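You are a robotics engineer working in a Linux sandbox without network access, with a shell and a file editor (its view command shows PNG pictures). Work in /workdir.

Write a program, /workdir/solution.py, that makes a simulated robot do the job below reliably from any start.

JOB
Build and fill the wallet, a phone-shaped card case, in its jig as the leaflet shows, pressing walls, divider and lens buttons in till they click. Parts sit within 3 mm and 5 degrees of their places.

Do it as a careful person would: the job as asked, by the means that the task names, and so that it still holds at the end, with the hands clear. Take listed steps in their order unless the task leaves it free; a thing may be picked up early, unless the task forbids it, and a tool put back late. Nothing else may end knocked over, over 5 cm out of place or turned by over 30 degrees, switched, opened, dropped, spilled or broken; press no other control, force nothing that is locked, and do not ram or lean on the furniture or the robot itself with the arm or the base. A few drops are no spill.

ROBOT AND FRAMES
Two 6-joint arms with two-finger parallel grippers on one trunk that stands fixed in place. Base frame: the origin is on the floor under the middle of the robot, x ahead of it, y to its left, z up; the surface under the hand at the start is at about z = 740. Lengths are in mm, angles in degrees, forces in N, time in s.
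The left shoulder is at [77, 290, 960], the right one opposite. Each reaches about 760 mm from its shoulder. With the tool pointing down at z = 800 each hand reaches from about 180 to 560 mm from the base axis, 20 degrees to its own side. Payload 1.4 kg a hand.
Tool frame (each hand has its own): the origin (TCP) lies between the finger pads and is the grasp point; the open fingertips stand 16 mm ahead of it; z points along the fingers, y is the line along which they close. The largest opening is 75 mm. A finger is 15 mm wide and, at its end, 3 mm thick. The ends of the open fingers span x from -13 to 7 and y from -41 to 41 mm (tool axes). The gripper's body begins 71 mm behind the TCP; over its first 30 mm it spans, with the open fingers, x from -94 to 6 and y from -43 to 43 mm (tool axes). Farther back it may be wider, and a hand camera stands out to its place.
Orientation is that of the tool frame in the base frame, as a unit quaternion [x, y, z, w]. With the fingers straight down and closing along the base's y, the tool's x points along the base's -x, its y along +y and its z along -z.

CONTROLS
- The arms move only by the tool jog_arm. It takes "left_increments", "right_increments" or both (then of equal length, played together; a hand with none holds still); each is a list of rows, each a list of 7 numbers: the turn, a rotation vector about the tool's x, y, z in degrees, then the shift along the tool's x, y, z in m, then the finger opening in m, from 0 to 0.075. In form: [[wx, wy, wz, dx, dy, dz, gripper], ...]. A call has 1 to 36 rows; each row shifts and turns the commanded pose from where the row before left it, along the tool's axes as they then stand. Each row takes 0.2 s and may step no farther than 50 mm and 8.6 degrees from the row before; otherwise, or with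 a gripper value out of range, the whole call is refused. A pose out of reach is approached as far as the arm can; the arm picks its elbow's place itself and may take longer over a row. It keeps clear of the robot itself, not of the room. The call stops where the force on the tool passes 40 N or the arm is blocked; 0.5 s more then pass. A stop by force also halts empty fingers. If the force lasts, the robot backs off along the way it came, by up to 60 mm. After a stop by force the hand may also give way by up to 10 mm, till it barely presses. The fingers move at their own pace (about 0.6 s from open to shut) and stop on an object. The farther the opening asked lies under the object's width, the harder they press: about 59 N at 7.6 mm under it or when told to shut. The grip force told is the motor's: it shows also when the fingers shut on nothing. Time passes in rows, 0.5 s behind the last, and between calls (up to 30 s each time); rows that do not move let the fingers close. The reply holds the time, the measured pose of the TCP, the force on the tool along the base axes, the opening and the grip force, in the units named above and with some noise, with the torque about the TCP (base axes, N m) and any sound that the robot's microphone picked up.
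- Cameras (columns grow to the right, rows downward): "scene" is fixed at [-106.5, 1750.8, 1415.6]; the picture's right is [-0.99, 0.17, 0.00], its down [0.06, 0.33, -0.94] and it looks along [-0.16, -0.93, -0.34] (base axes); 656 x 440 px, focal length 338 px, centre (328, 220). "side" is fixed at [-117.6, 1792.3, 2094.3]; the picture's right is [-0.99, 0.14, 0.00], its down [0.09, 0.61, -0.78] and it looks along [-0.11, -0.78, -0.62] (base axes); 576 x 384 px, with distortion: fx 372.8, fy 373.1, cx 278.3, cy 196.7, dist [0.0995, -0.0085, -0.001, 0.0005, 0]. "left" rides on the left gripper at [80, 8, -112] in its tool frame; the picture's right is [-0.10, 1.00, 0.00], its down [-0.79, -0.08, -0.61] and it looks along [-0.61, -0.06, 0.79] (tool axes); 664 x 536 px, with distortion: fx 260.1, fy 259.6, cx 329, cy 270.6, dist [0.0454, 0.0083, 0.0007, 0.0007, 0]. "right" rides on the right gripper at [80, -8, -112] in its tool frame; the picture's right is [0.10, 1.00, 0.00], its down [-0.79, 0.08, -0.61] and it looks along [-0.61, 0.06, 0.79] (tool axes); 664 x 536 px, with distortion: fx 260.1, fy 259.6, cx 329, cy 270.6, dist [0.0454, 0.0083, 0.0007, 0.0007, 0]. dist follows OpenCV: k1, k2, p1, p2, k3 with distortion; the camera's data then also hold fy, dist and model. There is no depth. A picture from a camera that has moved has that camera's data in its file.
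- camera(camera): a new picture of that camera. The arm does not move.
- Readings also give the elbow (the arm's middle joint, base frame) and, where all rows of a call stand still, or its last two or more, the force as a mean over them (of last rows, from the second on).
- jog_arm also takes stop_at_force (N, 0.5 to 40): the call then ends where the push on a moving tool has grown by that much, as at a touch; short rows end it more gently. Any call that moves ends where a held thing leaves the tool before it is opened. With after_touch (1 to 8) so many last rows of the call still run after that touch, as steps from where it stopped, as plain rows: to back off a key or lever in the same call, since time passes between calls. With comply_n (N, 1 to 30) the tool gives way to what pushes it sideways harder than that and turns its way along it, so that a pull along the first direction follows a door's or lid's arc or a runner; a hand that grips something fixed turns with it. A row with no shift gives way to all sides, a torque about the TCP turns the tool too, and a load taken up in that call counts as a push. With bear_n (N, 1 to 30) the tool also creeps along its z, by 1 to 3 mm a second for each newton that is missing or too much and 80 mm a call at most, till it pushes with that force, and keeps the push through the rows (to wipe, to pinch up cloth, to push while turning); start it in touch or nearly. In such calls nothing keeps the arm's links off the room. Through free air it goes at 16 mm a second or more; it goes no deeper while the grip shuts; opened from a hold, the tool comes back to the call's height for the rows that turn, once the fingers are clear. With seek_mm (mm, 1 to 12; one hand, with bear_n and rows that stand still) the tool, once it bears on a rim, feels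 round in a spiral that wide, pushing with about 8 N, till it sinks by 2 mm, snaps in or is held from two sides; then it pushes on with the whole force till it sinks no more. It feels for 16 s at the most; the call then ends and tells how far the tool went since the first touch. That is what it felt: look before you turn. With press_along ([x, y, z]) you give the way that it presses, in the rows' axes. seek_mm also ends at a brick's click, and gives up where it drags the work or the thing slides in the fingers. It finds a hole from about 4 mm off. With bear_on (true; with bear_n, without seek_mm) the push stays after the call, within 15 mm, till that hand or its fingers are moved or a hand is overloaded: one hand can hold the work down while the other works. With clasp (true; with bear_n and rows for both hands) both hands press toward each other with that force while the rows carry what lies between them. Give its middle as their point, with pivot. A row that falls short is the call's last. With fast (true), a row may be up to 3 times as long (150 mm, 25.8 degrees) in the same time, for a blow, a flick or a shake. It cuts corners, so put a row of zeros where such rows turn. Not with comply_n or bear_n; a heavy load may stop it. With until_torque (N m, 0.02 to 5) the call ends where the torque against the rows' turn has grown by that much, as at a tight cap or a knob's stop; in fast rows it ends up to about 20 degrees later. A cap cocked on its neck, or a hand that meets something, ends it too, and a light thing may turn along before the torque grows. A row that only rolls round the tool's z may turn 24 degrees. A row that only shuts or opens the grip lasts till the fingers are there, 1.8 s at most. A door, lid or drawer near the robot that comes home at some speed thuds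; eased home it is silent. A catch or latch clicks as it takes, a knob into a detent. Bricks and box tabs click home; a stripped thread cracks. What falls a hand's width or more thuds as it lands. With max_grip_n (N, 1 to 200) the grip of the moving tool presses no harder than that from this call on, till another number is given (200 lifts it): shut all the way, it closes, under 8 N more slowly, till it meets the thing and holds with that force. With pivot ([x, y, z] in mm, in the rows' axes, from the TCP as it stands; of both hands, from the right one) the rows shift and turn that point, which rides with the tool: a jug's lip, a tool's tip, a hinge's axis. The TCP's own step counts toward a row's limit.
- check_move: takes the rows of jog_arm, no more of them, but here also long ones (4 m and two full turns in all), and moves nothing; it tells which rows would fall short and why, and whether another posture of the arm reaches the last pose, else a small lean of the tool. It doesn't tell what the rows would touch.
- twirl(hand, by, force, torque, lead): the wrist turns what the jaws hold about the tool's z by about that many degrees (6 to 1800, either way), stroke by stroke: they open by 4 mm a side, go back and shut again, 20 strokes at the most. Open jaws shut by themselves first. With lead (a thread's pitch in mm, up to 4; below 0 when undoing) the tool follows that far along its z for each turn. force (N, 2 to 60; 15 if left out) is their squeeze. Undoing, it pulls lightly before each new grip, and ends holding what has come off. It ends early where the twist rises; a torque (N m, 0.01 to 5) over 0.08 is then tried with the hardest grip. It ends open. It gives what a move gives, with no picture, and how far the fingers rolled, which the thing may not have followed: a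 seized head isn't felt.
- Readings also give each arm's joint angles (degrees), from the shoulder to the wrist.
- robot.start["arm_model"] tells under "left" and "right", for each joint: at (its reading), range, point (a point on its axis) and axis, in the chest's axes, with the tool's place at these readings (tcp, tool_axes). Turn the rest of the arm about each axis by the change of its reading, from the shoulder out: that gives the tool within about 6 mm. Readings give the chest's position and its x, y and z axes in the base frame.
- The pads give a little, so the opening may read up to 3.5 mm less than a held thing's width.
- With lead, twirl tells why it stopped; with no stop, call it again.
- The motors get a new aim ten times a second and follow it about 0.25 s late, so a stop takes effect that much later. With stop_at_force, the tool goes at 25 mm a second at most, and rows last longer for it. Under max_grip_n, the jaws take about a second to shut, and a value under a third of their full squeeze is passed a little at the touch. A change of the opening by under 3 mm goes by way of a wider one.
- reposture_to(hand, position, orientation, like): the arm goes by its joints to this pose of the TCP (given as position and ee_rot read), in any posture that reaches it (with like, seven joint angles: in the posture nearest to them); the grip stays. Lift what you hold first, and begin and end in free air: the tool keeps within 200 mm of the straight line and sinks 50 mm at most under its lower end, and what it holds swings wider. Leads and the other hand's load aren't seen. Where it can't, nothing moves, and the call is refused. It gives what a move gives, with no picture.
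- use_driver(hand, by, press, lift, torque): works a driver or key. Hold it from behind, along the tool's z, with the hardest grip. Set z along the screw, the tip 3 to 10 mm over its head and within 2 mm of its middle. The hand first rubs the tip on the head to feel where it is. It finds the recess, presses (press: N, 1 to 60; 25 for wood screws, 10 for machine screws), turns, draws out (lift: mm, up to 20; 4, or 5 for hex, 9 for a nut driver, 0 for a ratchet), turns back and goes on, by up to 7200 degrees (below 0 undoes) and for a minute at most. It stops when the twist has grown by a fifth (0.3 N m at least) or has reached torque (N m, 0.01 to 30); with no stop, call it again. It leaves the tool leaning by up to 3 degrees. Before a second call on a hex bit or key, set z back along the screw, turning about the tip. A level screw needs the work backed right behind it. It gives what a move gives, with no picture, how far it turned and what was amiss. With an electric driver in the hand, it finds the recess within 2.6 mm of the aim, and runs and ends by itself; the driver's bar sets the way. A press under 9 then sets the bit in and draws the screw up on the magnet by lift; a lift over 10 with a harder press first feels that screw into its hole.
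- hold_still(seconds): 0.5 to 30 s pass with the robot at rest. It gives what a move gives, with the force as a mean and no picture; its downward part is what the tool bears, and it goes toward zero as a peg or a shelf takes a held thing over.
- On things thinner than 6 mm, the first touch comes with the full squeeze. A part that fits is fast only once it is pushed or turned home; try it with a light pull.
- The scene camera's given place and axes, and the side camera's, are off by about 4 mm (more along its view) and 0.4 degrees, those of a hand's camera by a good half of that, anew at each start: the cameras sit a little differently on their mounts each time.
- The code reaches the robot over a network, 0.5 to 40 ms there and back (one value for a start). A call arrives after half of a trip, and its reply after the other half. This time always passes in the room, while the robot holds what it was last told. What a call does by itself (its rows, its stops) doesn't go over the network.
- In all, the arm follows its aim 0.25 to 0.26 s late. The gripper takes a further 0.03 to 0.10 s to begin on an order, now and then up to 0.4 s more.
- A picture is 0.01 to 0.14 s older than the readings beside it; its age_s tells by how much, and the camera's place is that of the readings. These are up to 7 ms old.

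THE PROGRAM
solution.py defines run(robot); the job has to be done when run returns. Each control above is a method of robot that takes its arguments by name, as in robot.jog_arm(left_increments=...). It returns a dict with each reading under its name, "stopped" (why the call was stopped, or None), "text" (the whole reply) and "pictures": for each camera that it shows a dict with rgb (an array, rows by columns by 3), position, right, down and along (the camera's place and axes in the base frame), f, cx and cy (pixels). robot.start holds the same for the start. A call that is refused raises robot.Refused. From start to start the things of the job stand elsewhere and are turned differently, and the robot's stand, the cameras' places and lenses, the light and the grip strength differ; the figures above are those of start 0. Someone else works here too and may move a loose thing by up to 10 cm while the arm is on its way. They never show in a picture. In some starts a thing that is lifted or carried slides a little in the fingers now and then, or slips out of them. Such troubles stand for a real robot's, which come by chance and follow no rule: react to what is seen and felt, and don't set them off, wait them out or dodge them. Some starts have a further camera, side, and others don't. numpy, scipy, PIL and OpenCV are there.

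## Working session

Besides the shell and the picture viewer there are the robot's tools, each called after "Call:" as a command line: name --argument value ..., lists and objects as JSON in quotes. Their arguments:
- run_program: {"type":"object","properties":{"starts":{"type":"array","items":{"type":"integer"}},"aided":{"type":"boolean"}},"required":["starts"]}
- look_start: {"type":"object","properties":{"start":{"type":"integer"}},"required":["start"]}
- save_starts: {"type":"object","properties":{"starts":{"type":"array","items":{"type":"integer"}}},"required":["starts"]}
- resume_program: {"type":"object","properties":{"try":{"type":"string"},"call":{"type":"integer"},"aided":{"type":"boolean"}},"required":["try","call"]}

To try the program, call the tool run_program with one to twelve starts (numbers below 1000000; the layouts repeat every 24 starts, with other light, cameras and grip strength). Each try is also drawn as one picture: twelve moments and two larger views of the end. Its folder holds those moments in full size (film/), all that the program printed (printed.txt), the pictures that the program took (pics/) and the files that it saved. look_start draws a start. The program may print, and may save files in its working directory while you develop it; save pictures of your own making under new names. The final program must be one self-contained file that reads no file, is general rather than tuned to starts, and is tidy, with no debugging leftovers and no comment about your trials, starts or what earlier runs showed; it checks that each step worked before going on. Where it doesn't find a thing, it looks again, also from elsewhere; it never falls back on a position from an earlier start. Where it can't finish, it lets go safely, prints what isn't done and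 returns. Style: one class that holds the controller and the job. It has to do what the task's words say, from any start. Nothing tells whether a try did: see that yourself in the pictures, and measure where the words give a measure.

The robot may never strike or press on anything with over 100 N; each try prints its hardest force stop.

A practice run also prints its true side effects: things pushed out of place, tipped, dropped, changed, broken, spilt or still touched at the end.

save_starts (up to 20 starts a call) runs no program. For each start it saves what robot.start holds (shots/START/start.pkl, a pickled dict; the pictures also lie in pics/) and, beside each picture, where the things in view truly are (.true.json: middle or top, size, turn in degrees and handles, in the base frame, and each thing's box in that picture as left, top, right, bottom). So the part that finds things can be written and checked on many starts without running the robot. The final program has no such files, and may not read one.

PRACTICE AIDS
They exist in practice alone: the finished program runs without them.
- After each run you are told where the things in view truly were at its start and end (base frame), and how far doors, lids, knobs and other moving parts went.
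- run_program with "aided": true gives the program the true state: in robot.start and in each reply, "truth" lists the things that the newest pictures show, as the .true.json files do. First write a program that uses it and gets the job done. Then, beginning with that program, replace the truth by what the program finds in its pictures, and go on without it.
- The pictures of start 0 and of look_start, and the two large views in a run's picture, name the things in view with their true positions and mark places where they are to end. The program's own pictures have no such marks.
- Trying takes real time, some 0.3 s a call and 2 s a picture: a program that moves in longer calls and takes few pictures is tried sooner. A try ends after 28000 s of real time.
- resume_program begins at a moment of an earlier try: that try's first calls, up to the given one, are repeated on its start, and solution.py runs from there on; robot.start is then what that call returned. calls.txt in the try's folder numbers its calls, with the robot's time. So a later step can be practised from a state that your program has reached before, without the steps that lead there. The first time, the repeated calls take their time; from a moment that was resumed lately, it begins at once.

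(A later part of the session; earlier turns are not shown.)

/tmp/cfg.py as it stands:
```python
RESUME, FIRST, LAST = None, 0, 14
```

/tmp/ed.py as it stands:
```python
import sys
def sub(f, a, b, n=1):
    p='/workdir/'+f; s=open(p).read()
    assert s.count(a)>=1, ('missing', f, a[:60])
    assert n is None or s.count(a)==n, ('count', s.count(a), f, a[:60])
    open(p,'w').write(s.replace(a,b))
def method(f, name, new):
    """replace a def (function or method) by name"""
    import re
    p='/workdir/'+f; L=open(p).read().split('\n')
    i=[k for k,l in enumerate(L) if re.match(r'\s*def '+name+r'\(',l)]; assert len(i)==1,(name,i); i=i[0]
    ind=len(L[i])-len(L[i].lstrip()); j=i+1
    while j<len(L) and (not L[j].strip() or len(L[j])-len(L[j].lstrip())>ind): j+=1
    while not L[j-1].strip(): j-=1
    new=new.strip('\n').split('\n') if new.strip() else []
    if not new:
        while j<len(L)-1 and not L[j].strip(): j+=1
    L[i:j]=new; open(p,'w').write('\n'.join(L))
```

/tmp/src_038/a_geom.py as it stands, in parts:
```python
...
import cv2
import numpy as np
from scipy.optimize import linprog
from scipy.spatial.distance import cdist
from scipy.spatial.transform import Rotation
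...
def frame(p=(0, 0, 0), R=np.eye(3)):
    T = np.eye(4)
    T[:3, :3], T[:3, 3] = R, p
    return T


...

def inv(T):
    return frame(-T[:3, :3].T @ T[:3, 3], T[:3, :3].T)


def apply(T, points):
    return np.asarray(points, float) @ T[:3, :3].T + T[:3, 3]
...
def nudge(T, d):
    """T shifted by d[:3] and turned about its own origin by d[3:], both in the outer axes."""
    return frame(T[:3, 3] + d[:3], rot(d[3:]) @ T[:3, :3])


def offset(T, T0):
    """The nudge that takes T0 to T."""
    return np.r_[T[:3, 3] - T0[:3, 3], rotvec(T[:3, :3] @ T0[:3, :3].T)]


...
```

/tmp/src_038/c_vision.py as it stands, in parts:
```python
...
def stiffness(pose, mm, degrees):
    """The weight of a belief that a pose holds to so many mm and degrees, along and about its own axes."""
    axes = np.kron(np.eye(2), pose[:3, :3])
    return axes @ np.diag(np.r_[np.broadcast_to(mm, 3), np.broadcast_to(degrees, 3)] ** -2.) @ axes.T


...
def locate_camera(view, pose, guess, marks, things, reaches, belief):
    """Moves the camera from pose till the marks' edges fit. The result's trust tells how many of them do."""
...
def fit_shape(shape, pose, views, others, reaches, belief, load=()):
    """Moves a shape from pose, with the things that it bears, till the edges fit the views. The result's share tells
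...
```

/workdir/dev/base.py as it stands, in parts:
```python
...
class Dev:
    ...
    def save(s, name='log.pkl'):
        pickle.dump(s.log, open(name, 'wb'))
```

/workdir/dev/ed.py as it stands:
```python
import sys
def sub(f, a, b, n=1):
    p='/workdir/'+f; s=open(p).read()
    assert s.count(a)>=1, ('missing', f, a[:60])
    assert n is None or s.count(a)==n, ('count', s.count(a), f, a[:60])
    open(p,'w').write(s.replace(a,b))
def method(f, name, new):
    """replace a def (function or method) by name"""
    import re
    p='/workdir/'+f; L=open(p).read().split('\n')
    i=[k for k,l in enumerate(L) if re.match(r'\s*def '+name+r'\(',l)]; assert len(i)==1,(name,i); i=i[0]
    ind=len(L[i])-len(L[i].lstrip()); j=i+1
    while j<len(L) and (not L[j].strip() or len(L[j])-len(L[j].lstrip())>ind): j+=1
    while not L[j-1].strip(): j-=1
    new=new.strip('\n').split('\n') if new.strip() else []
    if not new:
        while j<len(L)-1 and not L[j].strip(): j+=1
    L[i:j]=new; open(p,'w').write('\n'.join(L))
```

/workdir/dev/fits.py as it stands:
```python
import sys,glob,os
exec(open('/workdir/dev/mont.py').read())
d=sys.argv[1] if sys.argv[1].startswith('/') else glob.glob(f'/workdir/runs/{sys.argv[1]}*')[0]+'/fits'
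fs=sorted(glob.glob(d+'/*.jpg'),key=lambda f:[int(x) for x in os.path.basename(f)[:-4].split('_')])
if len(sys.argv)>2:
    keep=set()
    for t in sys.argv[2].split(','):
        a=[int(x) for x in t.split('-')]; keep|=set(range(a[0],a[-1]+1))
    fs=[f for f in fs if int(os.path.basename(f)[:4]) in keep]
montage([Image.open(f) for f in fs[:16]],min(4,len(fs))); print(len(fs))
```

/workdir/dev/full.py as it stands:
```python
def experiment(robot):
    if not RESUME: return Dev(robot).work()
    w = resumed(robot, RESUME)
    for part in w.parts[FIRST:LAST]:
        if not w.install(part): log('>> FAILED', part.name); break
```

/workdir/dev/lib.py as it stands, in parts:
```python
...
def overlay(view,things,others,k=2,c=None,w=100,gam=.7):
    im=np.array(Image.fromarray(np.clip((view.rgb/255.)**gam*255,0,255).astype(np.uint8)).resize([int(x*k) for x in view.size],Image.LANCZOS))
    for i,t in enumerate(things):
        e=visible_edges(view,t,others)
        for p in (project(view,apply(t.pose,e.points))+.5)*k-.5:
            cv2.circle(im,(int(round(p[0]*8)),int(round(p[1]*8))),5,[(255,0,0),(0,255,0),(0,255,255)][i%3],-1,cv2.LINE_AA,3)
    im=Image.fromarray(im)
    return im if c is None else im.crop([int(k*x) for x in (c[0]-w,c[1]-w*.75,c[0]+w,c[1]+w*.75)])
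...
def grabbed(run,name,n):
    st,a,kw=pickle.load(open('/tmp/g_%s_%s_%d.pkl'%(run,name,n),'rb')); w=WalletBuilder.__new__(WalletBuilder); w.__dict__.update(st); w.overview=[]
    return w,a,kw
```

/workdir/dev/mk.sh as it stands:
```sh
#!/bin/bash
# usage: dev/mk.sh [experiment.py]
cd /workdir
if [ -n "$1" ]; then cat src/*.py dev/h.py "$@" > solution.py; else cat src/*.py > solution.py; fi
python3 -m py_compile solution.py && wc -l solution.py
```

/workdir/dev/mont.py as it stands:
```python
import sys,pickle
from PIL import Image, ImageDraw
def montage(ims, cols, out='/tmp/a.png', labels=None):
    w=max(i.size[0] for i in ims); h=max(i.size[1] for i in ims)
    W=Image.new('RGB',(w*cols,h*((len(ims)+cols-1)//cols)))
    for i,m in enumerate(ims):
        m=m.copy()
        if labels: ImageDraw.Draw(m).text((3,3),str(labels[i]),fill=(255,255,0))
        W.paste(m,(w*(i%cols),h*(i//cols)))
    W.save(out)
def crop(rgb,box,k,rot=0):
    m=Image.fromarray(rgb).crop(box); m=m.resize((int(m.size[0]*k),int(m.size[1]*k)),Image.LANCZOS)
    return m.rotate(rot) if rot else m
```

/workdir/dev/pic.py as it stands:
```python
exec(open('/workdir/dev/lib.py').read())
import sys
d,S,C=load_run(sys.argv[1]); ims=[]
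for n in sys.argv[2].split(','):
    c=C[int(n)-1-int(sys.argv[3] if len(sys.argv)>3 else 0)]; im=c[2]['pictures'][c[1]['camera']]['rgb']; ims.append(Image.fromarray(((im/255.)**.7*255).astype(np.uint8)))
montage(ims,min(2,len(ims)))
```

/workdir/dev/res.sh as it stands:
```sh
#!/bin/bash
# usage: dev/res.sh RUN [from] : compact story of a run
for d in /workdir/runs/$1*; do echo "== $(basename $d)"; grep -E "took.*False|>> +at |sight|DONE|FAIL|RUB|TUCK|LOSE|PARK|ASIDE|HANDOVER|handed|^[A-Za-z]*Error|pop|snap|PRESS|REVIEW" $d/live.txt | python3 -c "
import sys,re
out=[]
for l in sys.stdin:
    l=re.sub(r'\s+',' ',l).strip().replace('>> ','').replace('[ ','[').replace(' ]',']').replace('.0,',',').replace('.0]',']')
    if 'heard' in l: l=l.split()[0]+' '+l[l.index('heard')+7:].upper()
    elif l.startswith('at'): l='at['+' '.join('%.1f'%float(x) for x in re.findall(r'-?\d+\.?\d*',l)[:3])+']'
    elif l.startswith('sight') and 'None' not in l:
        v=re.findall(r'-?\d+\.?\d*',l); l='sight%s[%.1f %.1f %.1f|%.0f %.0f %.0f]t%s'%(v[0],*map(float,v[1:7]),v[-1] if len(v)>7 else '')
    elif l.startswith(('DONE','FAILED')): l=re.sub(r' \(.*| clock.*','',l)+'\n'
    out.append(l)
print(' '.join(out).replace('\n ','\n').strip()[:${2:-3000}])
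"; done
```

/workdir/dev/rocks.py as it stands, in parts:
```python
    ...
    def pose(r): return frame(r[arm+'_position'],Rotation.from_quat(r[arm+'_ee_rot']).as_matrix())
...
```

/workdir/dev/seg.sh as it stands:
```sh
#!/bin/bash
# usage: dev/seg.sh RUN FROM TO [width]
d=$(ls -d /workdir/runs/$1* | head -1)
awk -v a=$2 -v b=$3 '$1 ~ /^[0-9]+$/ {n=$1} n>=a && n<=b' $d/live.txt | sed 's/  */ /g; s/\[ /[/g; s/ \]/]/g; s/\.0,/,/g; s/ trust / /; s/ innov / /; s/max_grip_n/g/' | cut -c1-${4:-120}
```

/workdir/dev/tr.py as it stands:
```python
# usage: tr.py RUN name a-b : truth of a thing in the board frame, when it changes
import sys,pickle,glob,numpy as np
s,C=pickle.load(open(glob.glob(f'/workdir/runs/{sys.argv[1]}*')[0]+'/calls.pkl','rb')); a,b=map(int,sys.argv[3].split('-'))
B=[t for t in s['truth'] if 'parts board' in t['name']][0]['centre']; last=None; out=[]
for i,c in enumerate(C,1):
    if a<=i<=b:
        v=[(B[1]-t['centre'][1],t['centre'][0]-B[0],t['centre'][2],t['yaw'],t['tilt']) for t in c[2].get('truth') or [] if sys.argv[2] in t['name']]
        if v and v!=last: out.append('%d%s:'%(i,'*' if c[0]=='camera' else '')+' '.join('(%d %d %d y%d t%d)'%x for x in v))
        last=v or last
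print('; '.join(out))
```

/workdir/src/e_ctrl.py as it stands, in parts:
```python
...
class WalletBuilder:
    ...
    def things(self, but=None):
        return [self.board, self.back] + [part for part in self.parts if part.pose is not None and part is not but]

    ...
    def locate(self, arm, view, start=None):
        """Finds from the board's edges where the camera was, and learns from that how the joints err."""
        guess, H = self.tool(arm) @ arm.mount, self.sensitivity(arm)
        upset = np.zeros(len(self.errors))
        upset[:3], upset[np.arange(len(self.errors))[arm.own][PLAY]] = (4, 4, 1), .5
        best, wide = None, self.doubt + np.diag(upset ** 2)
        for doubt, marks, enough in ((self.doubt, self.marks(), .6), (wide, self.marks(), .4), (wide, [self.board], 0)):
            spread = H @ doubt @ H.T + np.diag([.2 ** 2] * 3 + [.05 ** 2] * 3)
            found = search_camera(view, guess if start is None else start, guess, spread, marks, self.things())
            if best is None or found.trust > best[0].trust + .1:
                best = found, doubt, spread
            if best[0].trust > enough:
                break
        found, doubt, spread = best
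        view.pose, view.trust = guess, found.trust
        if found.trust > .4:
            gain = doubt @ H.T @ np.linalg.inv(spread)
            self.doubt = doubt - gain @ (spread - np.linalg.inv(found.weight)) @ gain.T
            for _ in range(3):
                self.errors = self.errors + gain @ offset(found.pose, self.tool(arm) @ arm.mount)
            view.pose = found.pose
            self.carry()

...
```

```bash
cd /workdir; dev/mk.sh dev/full.py /tmp/cfg.py; python3 -c "import ast;ast.parse(open('solution.py').read())"; rm -rf /tmp/src_039; cp -r src /tmp/src_039
```

```text
2199 solution.py
```

Call:
run_program --starts '[4,12]' --aided true

```text
start 4: the program ran to its end; ended at 2167 s after 1235 calls; force stops 0; side effects: wl cover is still touched; picture: runs/039_start4/film.png
truly, at the start (base frame, mm): sim pocket insert middle [609.0, -95.0, 759.0], turned 0.0 degrees; red sim card middle [437.0, -40.0, 756.0], turned -90.0 degrees; green sim card middle [437.0, -95.0, 756.0], turned -90.0 degrees; orange eject pin middle [437.0, -153.0, 757.0], turned -90.0 degrees; yellow travel card middle [433.0, -345.0, 756.0], turned -90.0 degrees; purple travel card middle [513.0, -345.0, 756.0], turned -90.0 degrees; blue wallet cover middle [605.0, -298.0, 761.0], turned -90.0 degrees; long wall strip middle [412.0, 41.0, 753.0], turned -167.0 degrees; long wall strip middle [363.0, -62.0, 750.0], turned -165.0 degrees; white end wall middle [544.0, 134.0, 757.0], turned -145.0 degrees; grey end wall middle [575.0, 226.0, 751.0], turned -169.0 degrees; black lens button middle [457.0, -461.0, 745.0], turned 114.0 degrees; black lens button middle [673.0, 19.0, 745.0], turned 76.0 degrees; wallet parts board middle [525.0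, -95.0, 748.0], turned -90.0 degrees; slotted wallet back middle [525.0, -95.0, 751.0], turned -90.0 degrees
truly, at the end (base frame, mm): sim pocket insert middle [525.0, -149.0, 754.0], turned -90.0 degrees; yellow travel card middle [525.0, -78.0, 754.0], turned 91.0 degrees; purple travel card middle [528.0, -79.0, 755.0], turned 92.0 degrees; blue wallet cover middle [518.0, -93.0, 769.0], turned -90.0 degrees; long wall strip middle [559.0, -94.0, 756.0], turned -90.0 degrees; long wall strip middle [491.0, -94.0, 756.0], turned -90.0 degrees; white end wall middle [525.0, -162.0, 756.0], turned -90.0 degrees; grey end wall middle [525.0, -27.0, 756.0], turned -90.0 degrees; black lens button middle [457.0, -461.0, 745.0], turned 114.0 degrees; black lens button middle [673.0, 19.0, 745.0], turned 76.0 degrees; wallet parts board middle [525.0, -95.0, 748.0], turned -90.0 degrees; slotted wallet back middle [525.0, -94.0, 751.0], turned -90.0 degrees; wallet leaflet middle [830.0, -33.0, 873.0], turned -88.0 degrees
self.robot.camera(camera=arm.name))['pictures'][arm.name])
                                 ~~~~~~~~~~~~~~~~~^^^^^^^^^^^^^^^^^
  File "solution.py", line 2081, in call
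    if len(s.calls) > s.limit: raise RuntimeError('CAP')
                               ^^^^^^^^^^^^^^^^^^^^^^^^^
RuntimeError: CAP

calls 1235 real 2664 s in calls 2406 s

start 12: the program ran to its end; ended at 1480 s after 837 calls; force stops 0; side effects: none; picture: runs/039_start12/film.png
truly, at the start (base frame, mm): sim pocket insert middle [559.0, 5.0, 759.0], turned 0.0 degrees; red sim card middle [387.0, 60.0, 756.0], turned -90.0 degrees; green sim card middle [387.0, 5.0, 756.0], turned -90.0 degrees; orange eject pin middle [387.0, -53.0, 757.0], turned -90.0 degrees; yellow travel card middle [383.0, -245.0, 756.0], turned -90.0 degrees; purple travel card middle [463.0, -245.0, 756.0], turned -90.0 degrees; blue wallet cover middle [555.0, -198.0, 761.0], turned -90.0 degrees; long wall strip middle [543.0, 301.0, 753.0], turned -95.0 degrees; long wall strip middle [471.0, 311.0, 752.0], turned 90.0 degrees; white end wall middle [290.0, 195.0, 744.0], turned -33.0 degrees; grey end wall middle [530.0, 94.0, 755.0], turned 126.0 degrees; divider strip middle [372.0, 154.0, 751.0], turned 110.0 degrees; black lens button middle [314.0, -12.0, 745.0], turned -149.0 degrees; black lens button middle [466.0, -61.0, 756.0], turned -42.0 degrees; slotted wallet back middle [475.0, 5.0, 751.0], turned -90.0 degrees; wallet parts board middle [475.0, 5.0, 748.0], turned -90.0 degrees
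truly, at the end (base frame, mm): sim pocket insert middle [474.0, -49.0, 754.0], turned -90.0 degrees; red sim card middle [491.0, -47.0, 756.0], turned -91.0 degrees; green sim card middle [472.0, -47.0, 756.0], turned -90.0 degrees; orange eject pin middle [455.0, -48.0, 757.0], turned -89.0 degrees; yellow travel card middle [476.0, 21.0, 754.0], turned -91.0 degrees; purple travel card middle [476.0, 21.0, 755.0], turned -91.0 degrees; blue wallet cover middle [555.0, -198.0, 761.0], turned -90.0 degrees; long wall strip middle [509.0, 4.0, 756.0], turned 90.0 degrees; long wall strip middle [441.0, 5.0, 756.0], turned -90.0 degrees; white end wall middle [474.0, -63.0, 756.0], turned -90.0 degrees; grey end wall middle [475.0, 72.0, 756.0], turned -90.0 degrees; divider strip middle [475.0, -27.0, 755.0], turned 90.0 degrees; black lens button middle [314.0, -12.0, 745.0], turned -149.0 degrees; black lens button middle [319.0, -68.0, 745.0], turned 168.0 degrees
Not done: purple card, cover, far lens, near lens
calls 837 real 1851 s in calls 1622 s
```

```bash
cd /workdir; dev/res.sh 039 4500
```

```text
== 039_start12
PARK 36 far lens at[0.1 1.4 -0.2] at[-0.2 -0.4 -2.0] sight110[0.2 -0.0 0.3|-0 0 -0]t0 DONE 110 insert
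sight151[-0.5 -0.7 0.6|0 -0 0]t0 TUCK 151 1 sight170[-0.4 -0.7 0.6|0 -1 -0]t0 DONE 170 red sim
sight216[0.6 -0.7 0.1|-1 -1 0]t0 DONE 216 green sim
sight261[0.5 0.5 -0.2|1 -1 -0]t0 DONE 261 eject pin
HANDOVER 277 handed 294 right 306 SNAP 309 POP DONE 309 divider
PRESS 309 divider 315 SNAP at[-0.3 -0.1 -1.1] 353 SNAP DONE 356 far long wall
386 SNAP DONE 389 near long wall
at[-0.4 -0.5 1.0] at[-0.4 -0.4 0.9] at[-0.7 0.5 1.0] at[-0.7 -0.4 0.9] at[-0.9 -0.0 1.1] at[-0.2 -0.8 -1.5] at[-1.3 -1.3 -0.2] at[-0.6 0.2 1.3] at[0.8 -0.5 -0.3] at[-0.9 -0.8 -1.2] at[-1.5 0.9 -0.4] at[-0.7 -1.6 -2.2] ASIDE 595 635 SNAP DONE 638 grey end wall
at[-0.5 -1.2 -1.1] 673 SNAP DONE 676 white end wall
sight702[0.2 0.7 0.2|-0 -0 -0]t0 DONE 702 yellow card
LOSE 740 purple card sight 740 None ([476, 21, 755], -91, 0) LOSE 750 purple card LOSE 808 purple card FAILED 836 purple card
== 039_start4
PARK 37 insert PARK 61 divider at[0.8 -0.4 -2.4] sight117[0.4 0.0 0.3|0 -0 -0]t0 DONE 117 insert
sight156[0.7 0.3 0.6|-2 -0 0]t0 TUCK 156 1 sight173[0.7 -0.7 0.6|1 -1 -1]t0 TUCK 173 0 sight192[0.4 -0.4 0.4|0 -0 0]t0 DONE 192 red sim
sight224[0.2 0.4 0.3|3 1 1]t0 DONE 224 green sim
sight260[0.1 -0.1 -0.2|-0 1 -0]t0 DONE 260 eject pin
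290 SNAP DONE 293 divider
325 SNAP DONE 328 far long wall
at[0.5 0.8 -1.5] 360 SNAP DONE 363 near long wall
395 SNAP DONE 398 grey end wall
PARK 402 white end wall at[-1.7 0.4 -2.2] at[-2.3 -0.3 -2.2] at[-1.6 -0.4 -2.1] at[-0.2 -0.2 -2.0] 494 SNAP 496 POP DONE 497 white end wall
PRESS 497 white end wall 502 SNAP sight540[-1.0 -0.3 -0.1|-0 0 -0]t0 DONE 540 yellow card
LOSE 551 purple card PARK 562 purple card RUB 562 purple card [-15.22 -31.52] 569 POP, POP 583 SNAP 588 POP LOSE 588 purple card took 589 False gap 21.1 PARK 597 purple card sight652[1.1 -0.1 0.1|0 0 -0]t0 DONE 652 purple card
PRESS 652 white end wall PRESS 661 grey end wall 670 SNAP PRESS 672 near long wall PRESS 680 far long wall PRESS 687 divider PRESS 694 white end wall PRESS 705 grey end wall PRESS 716 near long wall PRESS 728 far long wall PRESS 740 divider sight755[-0.7 -0.2 -0.1|0 -0 -0]t0 sight761[-0.4 -0.0 -0.1|0 0 -0]t0 LOSE 765 near long wall sight 765 None ([545, -60, 764], -89, 176) PARK 773 near long wall RUB 773 near long wall [0.14 -12.] HANDOVER 798 handed 815 right 829 POP 832 SNAP DONE 835 near long wall
PRESS 835 white end wall 841 SNAP REVIEW 843 PRESS 843 white end wall PRESS 850 grey end wall PRESS 859 near long wall PRESS 869 far long wall PRESS 876 divider sight890[0.4 -0.6 0.5|1 -0 -0]t0 sight897[0.4 0.6 0.1|2 -1 -0]t0 sight904[-0.2 0.2 -0.3|-1 1 -0]t0 935 POP at[1.2 -0.3 -2.3] PRESS 939 white end wall 946 SNAP sight952[1.0 1.6 -3.8|0 -1 -1]t0 sight956[0.8 1.4 -2.5|-0 0 -1]t0 at[-1.2 -2.6 -3.4] at[-0.3 -3.6 -3.4] at[-1.3 -2.1 -1.9] at[-1.4 -3.7 -1.9] at[-1.6 -3.3 -4.2] at[-2.7 -3.9 -4.7] at[-1.5 -3.7 -4.8] at[-2.0 -3.1 -4.2] at[-1.5 -4.1 -4.4] RuntimeError: CAP
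```

```bash
cd /workdir; dev/seg.sh 039_start12 728 752 170; python3 dev/pic.py 039_start12 738,740,748,750
```

```text
728 look r 0.65 [-0.25 0.25 -0.22 -0.02 0.13 -0.02]
 refit back 1 share 0.28 n 162 moved [-0.19 -0.66 0. 0. -0. 0.51]
>> follow 728 back [-0.36 -0.15 -0.35]
729 jog r 5 tip [-19.38 -0.5 765.36] F [-1.8 -0.5 0.2] gap 53.1 15.4 
730 jog r 5 tip [-18.8 -0.5 765.34] F [-0.4 -0.9 -1.] gap 53.1 15.7 
731 jog r 5 tip [-21.26 2.24 768.41] F [1.2 0.4 1.3] gap 53.1 16.1 
732 jog r 5 tip [-20.57 0.42 767.05] F [3.6 2.7 -0.3] gap 53.1 15.3 
733 look r 0.66 [0.57 0.22 -0.35 -0.04 0.01 -0.06]
 refit back 1 share 0.27 n 162 moved [-0.79 0.61 0. -0. -0. -0.79]
>> follow 733 back [-0.36 -0.15 -0.35]
 converge True 13 0.61
>> hover 720 733 True [-0.84 0.43 9.77 0.08 -0.01 -0.24]
734 jog r 1 tip [-19.5 0.17 766.39] F [-2.9 -3.1 -0.4] gap 64.6 2.5 
735 jog r 7 tip [-18.63 0.37 789.99] F [-0.3 0.3 -1.2] gap 59.8 0.1 
736 jog r 10 tip [-33.77 5.66 801.18] F [-1.1 -1.4 -0.1] gap 12.2 0.0 
737 look r 0.66 [-0.14 0.23 -0.09 -0.02 0.16 -0.15]
738 jog r 17 tip [342.6 -216.45 950.37] F [1.8 0.8 1.4] gap 9.6 0.1 
739 jog l 16 tip [-7.11 16.67 798.2] F [0.1 0.5 1.] gap 9.1 0.2 
740 look l 0.57 [-0.46 0.75 -1.94 0.22 -0.63 -0.16]
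 refit back 2 share 0.21 n 252 moved [0.45 0.75 -0. -0. 0. -0.03]
>> follow 740 back [-0.36 -0.15 -0.35]
>> LOSE 740 purple card
>> sight 740 None ([476, 21, 755.0], -91, 0)
741 jog l 19 tip [-118.46 -0.18 870.17] F [0.3 -0.8 -0.8] gap 9.1 0.1 
742 look l 0.71 [-1.35 0.81 1.55 0.3 0.57 -0.05]
743 jog l 20 tip [-340.08 -232.12 949.86] F [1.7 0.3 1.] gap 9.1 0.1 
744 jog r 21 tip [88.94 0.98 870.87] F [-1.3 -0.9 -0.2] gap 9.6 0.1 
745 look r 0.70 [0.51 0.14 -0.21 -0.07 -0.01 -0.13]
>> find 745 purple card 2 0.75/0.84 lean 0 [-17. 1. 756.] ([476, 21, 755.0], -91, 0)
746 jog r 8 tip [58.98 -39.09 792.61] F [-0.3 -0.5 2.1] gap 9.6 0.1 
747 look r 0.67 [0.08 0.57 -1.69 -0.12 -0.08 -0.14]
748 jog r 19 tip [340.31 -215.94 948.26] F [2.2 -0.3 2.1] gap 9.6 0.0 
749 jog l 15 tip [-31.34 -79.22 788.61] F [-0.7 0.3 0.9] gap 9.1 0.0 
750 look l 0.64 [0.53 -1.16 -2.35 -0.25 0.11 0.17]
>> find 750 purple card 2 0.87/0.29 lean 0 [-16. -1. 756.] ([476, 21, 755.0], -91, 0)
>> LOSE 750 purple card
751 jog l 8 tip [-101.27 -110.31 849.07] F [2.3 -1.2 -0.2] gap 9.1 0.0 
752 look l 0.68 [1.05 0.07 -1.28 0.04 -0. -0.07]Traceback (most recent call last):
  File "/workdir/dev/pic.py", line 5, in <module>
    c=C[int(n)-1-int(sys.argv[3] if len(sys.argv)>3 else 0)]; im=c[2]['pictures'][c[1]['camera']]['rgb']; ims.append(Image.fromarray(((im/255.)**.7*255).astype(np.uint8)))
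                                                                                  ~~~~^^^^^^^^^^
KeyError: 'camera'
```

View /tmp/a.png

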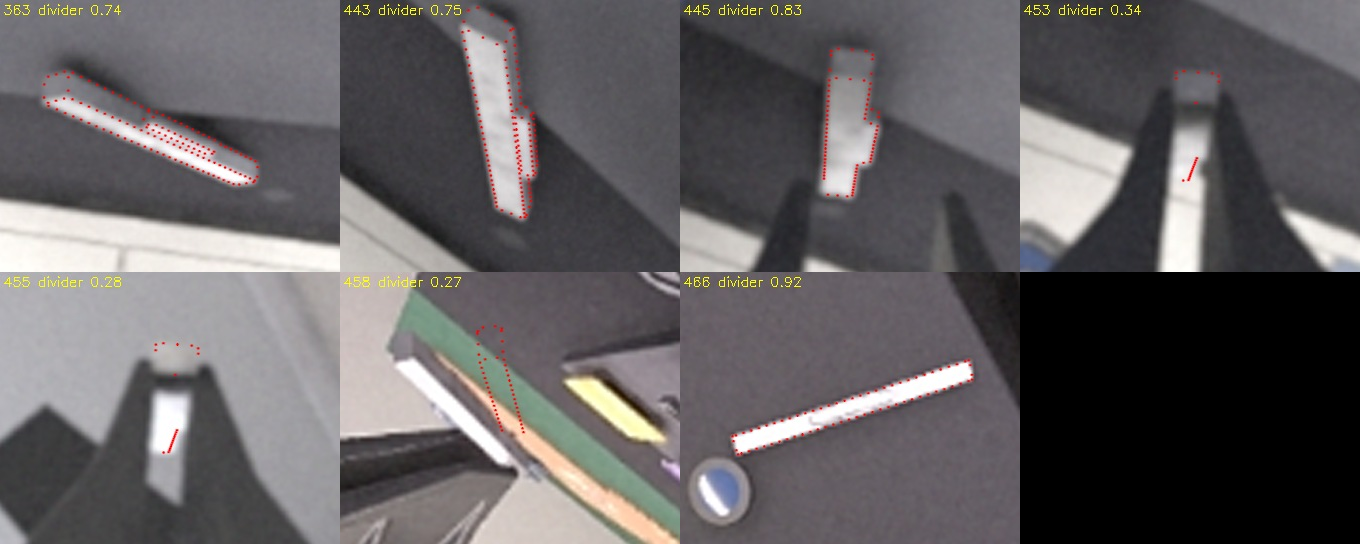

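```bash
cd /workdir; python3 dev/fits.py 039_start12 728,740,745,750
```

```text
4
```

View /tmp/a.png

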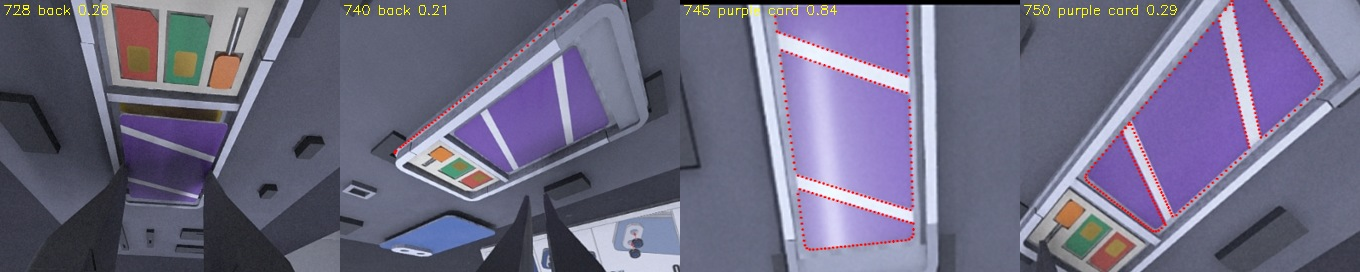

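```bash
cd /workdir; cat dev/grab.py; timeout 500 python3 dev/grab.py 039_start12 10 follow,find 751 2>&1 | tail -5; ls /tmp/g_039*
```

```text
"""usage: grab.py RUN k method upto : replays install(part k) and saves (state, args) at each call of a method"""
import sys,copy
exec(open('/workdir/dev/lib.py').read())
run,k,names,upto=sys.argv[1],int(sys.argv[2]),sys.argv[3].split(','),int(sys.argv[4])
d,n=pickle.load(open('/workdir/runs/%s/k%d.pkl'%(run,k),'rb'))
R=Replay(run); R.i=n; R.stop=upto
w=WalletBuilder.__new__(WalletBuilder); w.__dict__.update(d); w.robot=R
def wrap(name):
    f=getattr(WalletBuilder,name)
    def g(s,*a,**kw):
        st={k:v for k,v in s.__dict__.items() if k not in('robot','reply','overview','last_views')}
        pickle.dump((st,a,kw),open('/tmp/g_%s_%s_%d.pkl'%(run,name,R.i),'wb')); print(name,R.i,end='; ',flush=True)
        return f(s,*a,**kw)
    setattr(WalletBuilder,name,g)
for name in names: wrap(name)
try: w.install(w.parts[k])
except (StopIteration,AssertionError) as e: print('end',R.i,e)
follow 720; follow 723; follow 725; follow 728; follow 733; follow 740; find 745; find 750; end 751 
/tmp/g_039_start12_find_745.pkl
/tmp/g_039_start12_find_750.pkl
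/tmp/g_039_start12_follow_720.pkl
/tmp/g_039_start12_follow_723.pkl
/tmp/g_039_start12_follow_725.pkl
/tmp/g_039_start12_follow_728.pkl
/tmp/g_039_start12_follow_733.pkl
/tmp/g_039_start12_follow_740.pkl
```

```bash
cd /workdir; cat > /tmp/t.py <<'E'
exec(open('/workdir/dev/lib.py').read())
r='039_start12'
w,a,kw=grabbed(r,'follow',740)
ims=[]
for v in a[1]:
    print(v.trust, v.pose[:3,3])
    for t in [w.board,w.back]+[p for p in w.parts if p.landmark]:
        f=fit_shape(t.shape,t.pose,[v],[o for o in w.things() if o is not t],(2.5,1.8,1.3,1.2),stiffness(t.pose,(.8,.8,.02),(1e-3,1e-3,.4)))
        print('  ',getattr(t,'name','board'),round(f.share,2),round(f.count),offset(f.pose,t.pose)[[0,1,5]])
    ims.append(overlay(v,[w.board,w.back]+[p for p in w.parts if p.landmark],w.things(),k=1.5).crop((0,0,996,640)))
o=Image.new('RGB',(1992,640)); [o.paste(i,(996*k,0)) for k,i in enumerate(ims)]; o.save('/tmp/a.png')
E
python3 /tmp/t.py
```

```text
0.6608375095795362 [ 82.93 -54.01 867.27]
   board 0.8 553 [0.31 0.08 0.02]
   back 0.96 9 [ 0.01  1.38 -0.11]
   insert 0.79 85 [ 0.36 -0.51 -0.38]
   red sim 0.92 36 [ 0.49 -0.03 -0.01]
   green sim 0.72 21 [-0.65 -0.31  0.  ]
   eject pin 0.35 4 [-0.15 -0.39  0.  ]
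   divider 0.99 32 [ 0.01 -0.27  0.21]
   far long wall 0.9 74 [ 0.01 -0.    0.  ]
   near long wall 0.92 35 [-0.41 -0.03  0.06]
   grey end wall 0.87 141 [-1.02  0.43 -0.04]
   white end wall 0.77 4 [ 0.   -0.6   0.05]
   yellow card 0.0 0 [0. 0. 0.]
   cover 0.0 0 [0. 0. 0.]
0.5684679966763162 [-78.72 -93.04 864.07]
   board 0.34 128 [-0.19 -0.16 -0.09]
   back 0.19 7 [-0.01 -0.65 -0.01]
   insert 0.88 173 [ 0.5   0.37 -0.07]
   red sim 0.64 32 [ 0.52 -0.01 -0.03]
   green sim 0.83 47 [-0.48  0.41 -0.01]
   eject pin 0.74 27 [-0.65 -0.34 -0.03]
   divider 0.98 32 [-0.46 -0.02  0.13]
   far long wall 0.89 72 [ 0.05 -0.13  0.7 ]
   near long wall 0.98 48 [-0.19  0.31  0.44]
   grey end wall 0.41 40 [ 0.04 -0.67  0.19]
   white end wall 0.9 81 [0.45 0.4  0.07]
   yellow card 0.0 0 [0. 0. 0.]
   cover 0.72 341 [-1.01 -0.64  0.48]
```

View /tmp/a.png

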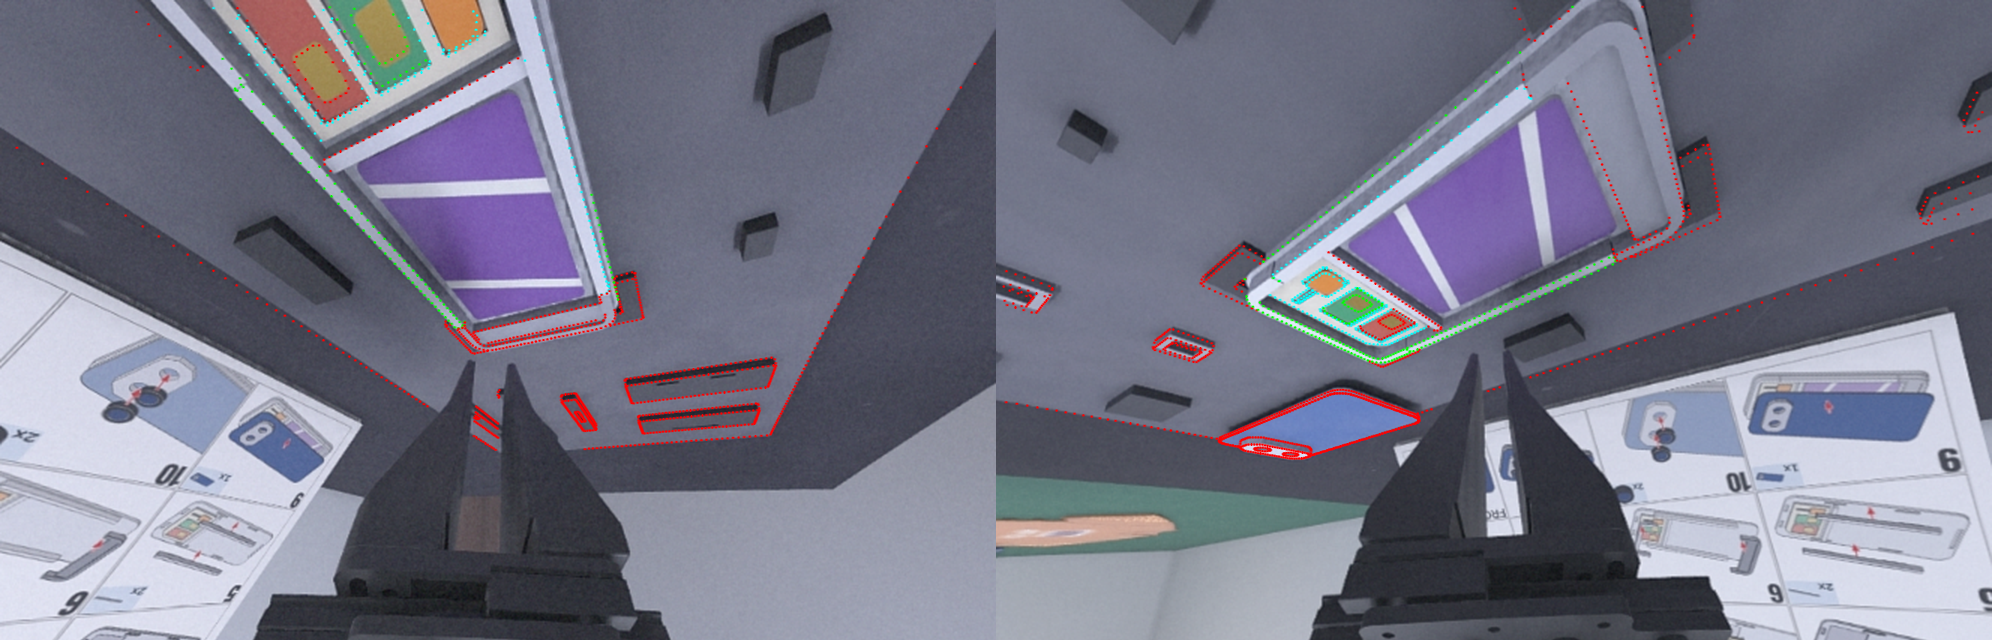

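```bash
cd /workdir; cat > /tmp/t.py <<'E'
exec(open('/workdir/dev/lib.py').read())
r='039_start12'
for name,n in (('follow',740),('find',750)):
    w,a,kw=grabbed(r,name,n)
    v=a[1][1]
    print(v.trust)
    rng=np.random.default_rng(0)
    for marks in ([w.board],w.marks()):
      res=[]
      for k in range(8):
        st=nudge(v.pose,rng.normal(size=6)*(2,2,2,.7,.7,.7)*(k>0))
        f=locate_camera(v,st,v.pose,marks,w.things(),(8,6,4,3,2,1.5,1.2,1.2),np.diag([5.,5,5,2,2,2])**2@np.eye(6)*0+np.diag(np.array([5.,5,5,2,2,2])**-2))
        res.append((f.trust,offset(f.pose,v.pose)))
      for t,d in sorted(res,key=lambda x:-x[0])[:3]: print('  ',len(marks),round(t,2),d)
print(w.back.pose, [ (p.name,misplaced_ if 0 else offset(p.pose,p.seat).round(1)) for p in w.parts if p.done])
print(np.sqrt(np.diag(w.doubt))[:3], w.errors[:3])
E
python3 /tmp/t.py; grep -E " look l" runs/039_start12/live.txt | awk '$1>560 && $1<790' | cut -c1-90 | tail -22
```

```text
0.5684679966763162
   1 0.87 [ 1.54 -0.51  3.49 -0.05  0.51  0.05]
   1 0.87 [ 1.54 -0.51  3.49 -0.05  0.5   0.05]
   1 0.87 [ 1.54 -0.51  3.49 -0.05  0.5   0.05]
   13 0.59 [ 0.14 -0.65 -0.74  0.42  0.07 -0.04]
   13 0.59 [ 0.1  -0.58 -0.72  0.38  0.05 -0.03]
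   13 0.59 [ 0.06 -0.55 -0.71  0.37  0.04 -0.04]
0.6445472405858571
   1 0.79 [ 0.14  0.6   1.46 -0.02 -0.23 -0.16]
   1 0.79 [ 0.15  0.62  1.47 -0.03 -0.23 -0.16]
   1 0.79 [ 0.15  0.61  1.47 -0.03 -0.23 -0.16]
   13 0.54 [-4.32  1.39 -1.7  -0.71 -1.19  0.16]
   13 0.53 [-3.49 -0.91 -3.51  0.31 -1.43  0.  ]
   13 0.52 [-5.58 -1.37 -4.19  0.48 -1.71 -0.03]
[[ 1.    0.01  0.   -0.36]
 [-0.01  1.    0.   -0.15]
 [-0.    0.    1.    0.16]
 [ 0.    0.    0.    1.  ]] [('insert', array([-0.7, -0.7, -1.8,  0. ,  0. , -0.3])), ('red sim', array([-1. , -1.3, -1.8,  0. ,  0. , -0.3])), ('green sim', array([-0. , -1.3, -1.8,  0. ,  0. , -0.2])), ('eject pin', array([-0.3, -0.2, -1.8,  0. ,  0. , -0.5])), ('divider', array([ -0.4,  -0.3,  -1.8,   0. ,  -0. , 179.7])), ('far long wall', array([-0.1, -0. , -1.8,  0. ,  0. , -0.3])), ('near long wall', array([-0.6, -0.2, -1.8,  0. ,  0. , -0.3])), ('grey end wall', array([-0.3,  0.3, -1.8,  0. ,  0. , -0.3])), ('white end wall', array([-0.4, -0.6, -1.8,  0. ,  0. , -0.3])), ('yellow card', array([-0.1,  0.7, -1.8,  0. ,  0. , -0.6]))]
[1.43 2.35 0.26] [473.62  -4.42 -91.51]
621 look l trust 0.79 innov [0.13 0.41 0.48 0.14 0.04 0.07]
623 look l trust 0.80 innov [ 0.04  0.1   0.09  0.02 -0.01  0.  ]
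627 look l trust 0.80 innov [ 1.09 -0.74  0.06  0.02  0.02 -0.09]
629 look l trust 0.80 innov [-0.22  0.32  0.1   0.08  0.03 -0.  ]
631 look l trust 0.80 innov [-0.49  0.09  0.01 -0.05 -0.02  0.07]
640 look l trust 0.86 innov [-0.91 -1.51  0.68 -0.08  0.16  0.03]
642 look l trust 0.85 innov [ 0.4  -0.37  0.4  -0.1  -0.17 -0.01]
656 look l trust 0.73 innov [-0.96  0.77  0.5  -0.02 -0.08  0.17]
689 look l trust 0.69 innov [-0.94 -0.33 -1.98 -0.08  0.11  0.06]
702 look l trust 0.75 innov [ 0.    0.64  0.59  0.19 -0.02 -0.05]
717 look l trust 0.67 innov [-1.02  0.12 -2.01 -0.09  0.1   0.09]
740 look l trust 0.57 innov [-0.46  0.75 -1.94  0.22 -0.63 -0.16]
742 look l trust 0.71 innov [-1.35  0.81  1.55  0.3   0.57 -0.05]
750 look l trust 0.64 innov [ 0.53 -1.16 -2.35 -0.25  0.11  0.17]
752 look l trust 0.68 innov [ 1.05  0.07 -1.28  0.04 -0.   -0.07]
758 look l trust 0.68 innov [-0.49  1.49 -0.77  0.59  0.67  0.01]
760 look l trust 0.89 innov [ 1.22 -0.76  2.19  0.16 -0.23  0.05]
762 look l trust 0.71 innov [-0.75 -0.48  0.05 -0.07 -0.05  0.  ]
764 look l trust 0.72 innov [-0.77  0.03 -0.46  0.11  0.2  -0.  ]
778 look l trust 0.65 innov [ 0.51 -1.13 -2.12 -0.2   0.13  0.11]
780 look l trust 0.64 innov [ 0.29 -0.17 -0.53 -0.06 -0.    0.02]
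788 look l trust 0.67 innov [-0.48  1.46 -0.88  0.53  0.64  0.03]
```

```bash
cd /workdir; python3 - <<'E'
exec(open('/workdir/dev/ed.py').read())
sub('src/a_geom.py','''def inv(T):
    return frame(-T[:3, :3].T @ T[:3, 3], T[:3, :3].T)


''','')
sub('src/a_geom.py','import numpy as np\n','import numpy as np\nfrom numpy.linalg import inv\n')
E
sed -i 's/np\.linalg\.inv(/inv(/g' src/*.py
grep -E "^>>|heard" runs/039_start4/live.txt | awk '{n=0; for(i=1;i<=4;i++) if ($i ~ /^[0-9]+$/){n=$i;break}; if(n>=545 && n<=612) print}' | cut -c1-190; python3 dev/tr.py 039_start4 purple 540-600;  python3 dev/fits.py 039_start4 551,556,561,577,581,596
```

```text
>> measure 550 True changed [-0.74 -0.01 -0.19  0.11 -0.1  -0.27]
>> took 550 True gap 53.0 [ 0.65 -0.01 -2.39  0.11  0.11 -0.27]
>> LOSE 551 purple card
>> measure 552 False True False changed [0. 0. 0. 0. 0. 0.]
>> find 558 purple card 2 0.91/0.77 lean 0 [-20.  -1. 755.] ([524.0, -75.0, 755.0], -90.0, 0)
>> find 562 purple card 2 0.60/0.75 lean 0 [-20.  -1. 755.] ([524.0, -75.0, 755.0], -90.0, 0)
>> PARK 562 purple card
>> RUB 562 purple card [-15.22 -31.52]
>> land 564 568 Fz 2.1 clicks 6 1 [ 2.23  1.01 -0.57]
569 jog r 5  tip [-35.38 -24.54 760.36] F [4.4 0.2 2.4] gap 0.0 35.1  heard: pop, pop
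>> find 575 purple card 2 0.58/0.87 lean 0 [-21.  -5. 755.] ([519.0, -74.0, 755.0], -90.0, 0)
>> TAKE 575 purple card right cost 10.4 open 64 60 grip [0.  0.  0.1] tilt 15 
>> land 579 582 Fz 2.6 clicks 6 3 [ 1.82 -0.58 -1.61]
583 jog r 1 {'max_grip_n': 6} tip [-23.85  -6.27 759.06] F [-3.1 -0.8  3.6] gap 58.2 7.8  heard: snap
588 jog r 6  tip [-22.54  -4.86 780.83] F [-3.  -1.4 -1.3] gap 33.0 0.1  heard: pop
>> LOSE 588 purple card
>> measure 589 False changed [0. 0. 0. 0. 0. 0.]
>> took 589 False gap 21.1 
>> find 593 purple card 2 0.79/0.83 lean 1 [-19.  -7. 756.] ([519.0, -76.0, 755.0], -92.0, 0)
>> find 597 purple card 2 0.49/0.72 lean 0 [-19.  -6. 755.] ([519.0, -76.0, 755.0], -92.0, 0)
>> PARK 597 purple card
>> TAKE 597 purple card right cost 18.0 open 67 60 grip [0.  0.  0.1] tilt 15 
>> land 601 604 Fz 2.2 clicks 7 4 [ 2.12 -0.25 -0.96]
>> measure 608 True changed [ 0.97  0.17 -0.    0.44 -0.08 -0.5 ]
>> took 608 True gap 53.4 [ 2.    0.17 -1.5   0.44 -0.05 -0.5 ]
>> measure 610 True changed [ 0.1  -0.17 -0.07 -0.21 -0.02 -0.13]
>> land 610 613 Fz 2.2 clicks 7 4 [ 0.33  1.02 -1.64]
540*:(250 -12 756 y-90 t0); 547:(250 -13 757 y-90 t0); 548:(250 -14 757 y-90 t0); 549:(250 -13 779 y-90 t0); 551:(-20 -1 755 y-90 t0); 569:(-21 -6 755 y-90 t0); 580:(-21 -5 755 y-90 t0); 583:(-21 -4 755 y-90 t0); 588:(-19 -6 755 y-92 t0)
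1
```

View /tmp/a.png

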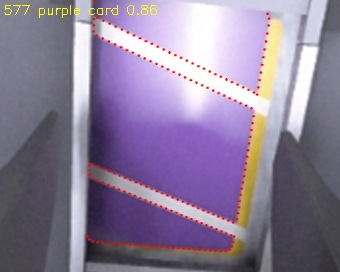

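```bash
cd /workdir; show(){ grep -E "^>>|heard" runs/$1/live.txt | awk -v a=$2 -v b=$3 '{n=0; for(i=1;i<=4;i++) if ($i ~ /^[0-9]+$/){n=$i;break}; if(n==0) n=last; last=n; if(n>=a && n<=b) print}' | grep -v follow | sed 's/  */ /g' | cut -c1-150; }; declare -f show > dev/story.sh; show 039_start4 425 497; python3 dev/tr.py 039_start4 "white end" 436-497; echo; show 039_start12 390 470;  python3 dev/tr.py 039_start12 "grey end" 405-470
```

```text
>> measure 435 True changed [-0.42 0.19 -0.02 -0.04 0.17 0.23]
>> took 435 True gap 3.2 [-0.11 0.19 0.22 -0.04 0.85 0.23]
>> measure 440 True True False changed [-0.06 -0.16 -0.01 -0.14 0.08 0.1 ]
>> land 441 453 Fz 2.8 clicks 4 0 [-1.93 0.26 -2.48]
>> at [-1.67 0.38 -2.25 -0.01 0.35 0.09]
>> land 458 465 Fz 2.2 clicks 4 0 [-2.59 -0.35 -2.77]
>> at [-2.3 -0.31 -2.25 -0.1 0.33 -0.01]
>> land 470 480 Fz 2.7 clicks 4 0 [-1.77 -0.89 -2.5 ]
>> at [-1.59 -0.37 -2.06 0.19 0.26 -0.03]
>> land 485 492 Fz 3.3 clicks 4 0 [-0.35 -0.74 -2.2 ]
>> at [-0.24 -0.21 -2.05 -0.05 -0.04 -0.09]
494 jog r 2 tip [ 77.47 0.93 760.98] F [-0.9 -1.1 3.8] gap 3.2 57.2 heard: snap
496 jog r 1 tip [ 80.63 1.75 761.3 ] F [2.5 0.7 0.6] gap 13.2 0.1 heard: pop
>> DONE 497 white end wall ([525.0, -163.0, 756.0], -90.0, 0) clock 871.8
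>> PRESS 497 white end wall
436:(66 1 776 y-91 t0); 437:(66 0 776 y-91 t0); 440:(66 0 775 y-91 t0); 442:(68 5 774 y-90 t2); 443:(67 4 773 y-90 t2); 444*:(66 4 773 y-90 t2); 445:(67 5 772 y-90 t2); 446:(68 4 772 y-90 t2); 448:(69 1 765 y-90 t2); 450:(69 2 765 y-90 t2); 451:(67 0 762 y-90 t1); 452:(66 -2 761 y-90 t1); 453:(67 -3 758 y-90 t1); 457:(66 -3 758 y-90 t1); 458:(67 4 776 y-90 t2); 459:(67 5 776 y-90 t2); 460:(68 5 776 y-90 t2); 462:(69 0 764 y-90 t2); 464:(67 -1 763 y-90 t1); 465:(67 -4 758 y-90 t1); 467:(67 -3 758 y-90 t1); 470:(68 1 775 y-90 t2); 471:(68 5 774 y-90 t2); 472:(70 2 772 y-90 t2); 473:(70 4 773 y-90 t2); 475:(71 1 765 y-90 t2); 477:(71 2 764 y-90 t2); 478:(68 -1 763 y-90 t1); 479:(68 -1 762 y-90 t1); 480:(68 -3 758 y-90 t0); 485:(69 3 769 y-90 t2); 486:(68 5 772 y-90 t2); 487:(68 4 772 y-91 t2); 489:(69 0 764 y-91 t2); 491:(67 0 763 y-90 t1); 492:(67 -2 758 y-90 t1); 494:(67 -1 756 y-90 t1); 495:(67 -1 757 y-90 t1); 496:(68 0 756 y-90 t0)

>> find 394 grey end wall 2 0.76/0.75 lean 5 [-90. 55. 755.] ([530.0, 95.0, 755.0], 125.0, 3)
>> TAKE 394 grey end wall left cost 18.6 open 35 26 grip [0. 6.05 4. ] tilt 8 
>> measure 406 True changed [ 1.2 -0.32 0.02 -0.1 0.04 -0.1 ]
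>> took 406 True gap 15.7 [ 2.39 -0.32 -0.53 -0.1 1.98 -0.1 ]
>> measure 411 True True False changed [ 0.31 -0.05 0.01 0.02 0.08 0.12]
>> land 412 427 Fz 4.8 clicks 4 1 [-0.01 -0.69 0.54]
>> at [-0.37 -0.52 0.99 -0.12 0.17 0.19]
>> land 429 445 Fz 6.1 clicks 4 1 [-0.31 0.13 1.1 ]
>> at [-0.4 -0.4 0.91 -0.08 0.08 0.14]
>> land 447 458 Fz 3.1 clicks 4 1 [-0.5 0.34 0.47]
>> at [-0.72 0.51 0.98 0.01 0.25 -0.09]
>> land 460 470 Fz 5.1 clicks 4 1 [-0.51 -0.32 0.49]
>> at [-0.65 -0.43 0.88 0.07 0.04 0.08]
405:(-90 56 776 y140 t4); 407:(-68 1 774 y-90 t14); 410*:(-68 0 774 y-90 t14); 411:(-68 0 773 y-90 t13); 413:(-66 5 773 y-90 t13); 414:(-67 5 774 y-90 t13); 415:(-67 5 771 y-91 t13); 417:(-68 5 772 y-90 t13); 418:(-67 6 772 y-90 t13); 420:(-69 3 765 y-90 t12); 422:(-69 3 764 y-90 t12); 423:(-70 2 762 y-90 t12); 424:(-68 0 762 y-90 t13); 426:(-68 0 761 y-90 t13); 429:(-66 7 777 y-90 t13); 430:(-68 6 773 y-90 t13); 432:(-67 7 773 y-90 t13); 434:(-68 5 771 y-90 t13); 436:(-69 3 765 y-90 t12); 437*:(-69 3 764 y-90 t12); 439:(-70 2 762 y-90 t12); 440:(-68 0 762 y-90 t12); 441:(-68 0 762 y-90 t13); 443:(-68 0 761 y-90 t13); 444:(-68 0 761 y-90 t12); 445:(-68 0 760 y-90 t12); 447:(-68 5 773 y-90 t12); 448:(-69 5 771 y-90 t12); 450:(-68 7 773 y-91 t12); 452:(-71 3 763 y-90 t12); 454:(-70 2 761 y-90 t12); 455:(-68 0 761 y-90 t12); 456:(-68 1 761 y-90 t12); 460:(-68 5 773 y-91 t12); 461:(-68 7 773 y-91 t12); 462:(-68 8 775 y-91 t12); 464:(-71 3 762 y-90 t11); 466:(-68 1 762 y-90 t12); 469:(-68 1 760 y-90 t12)
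```

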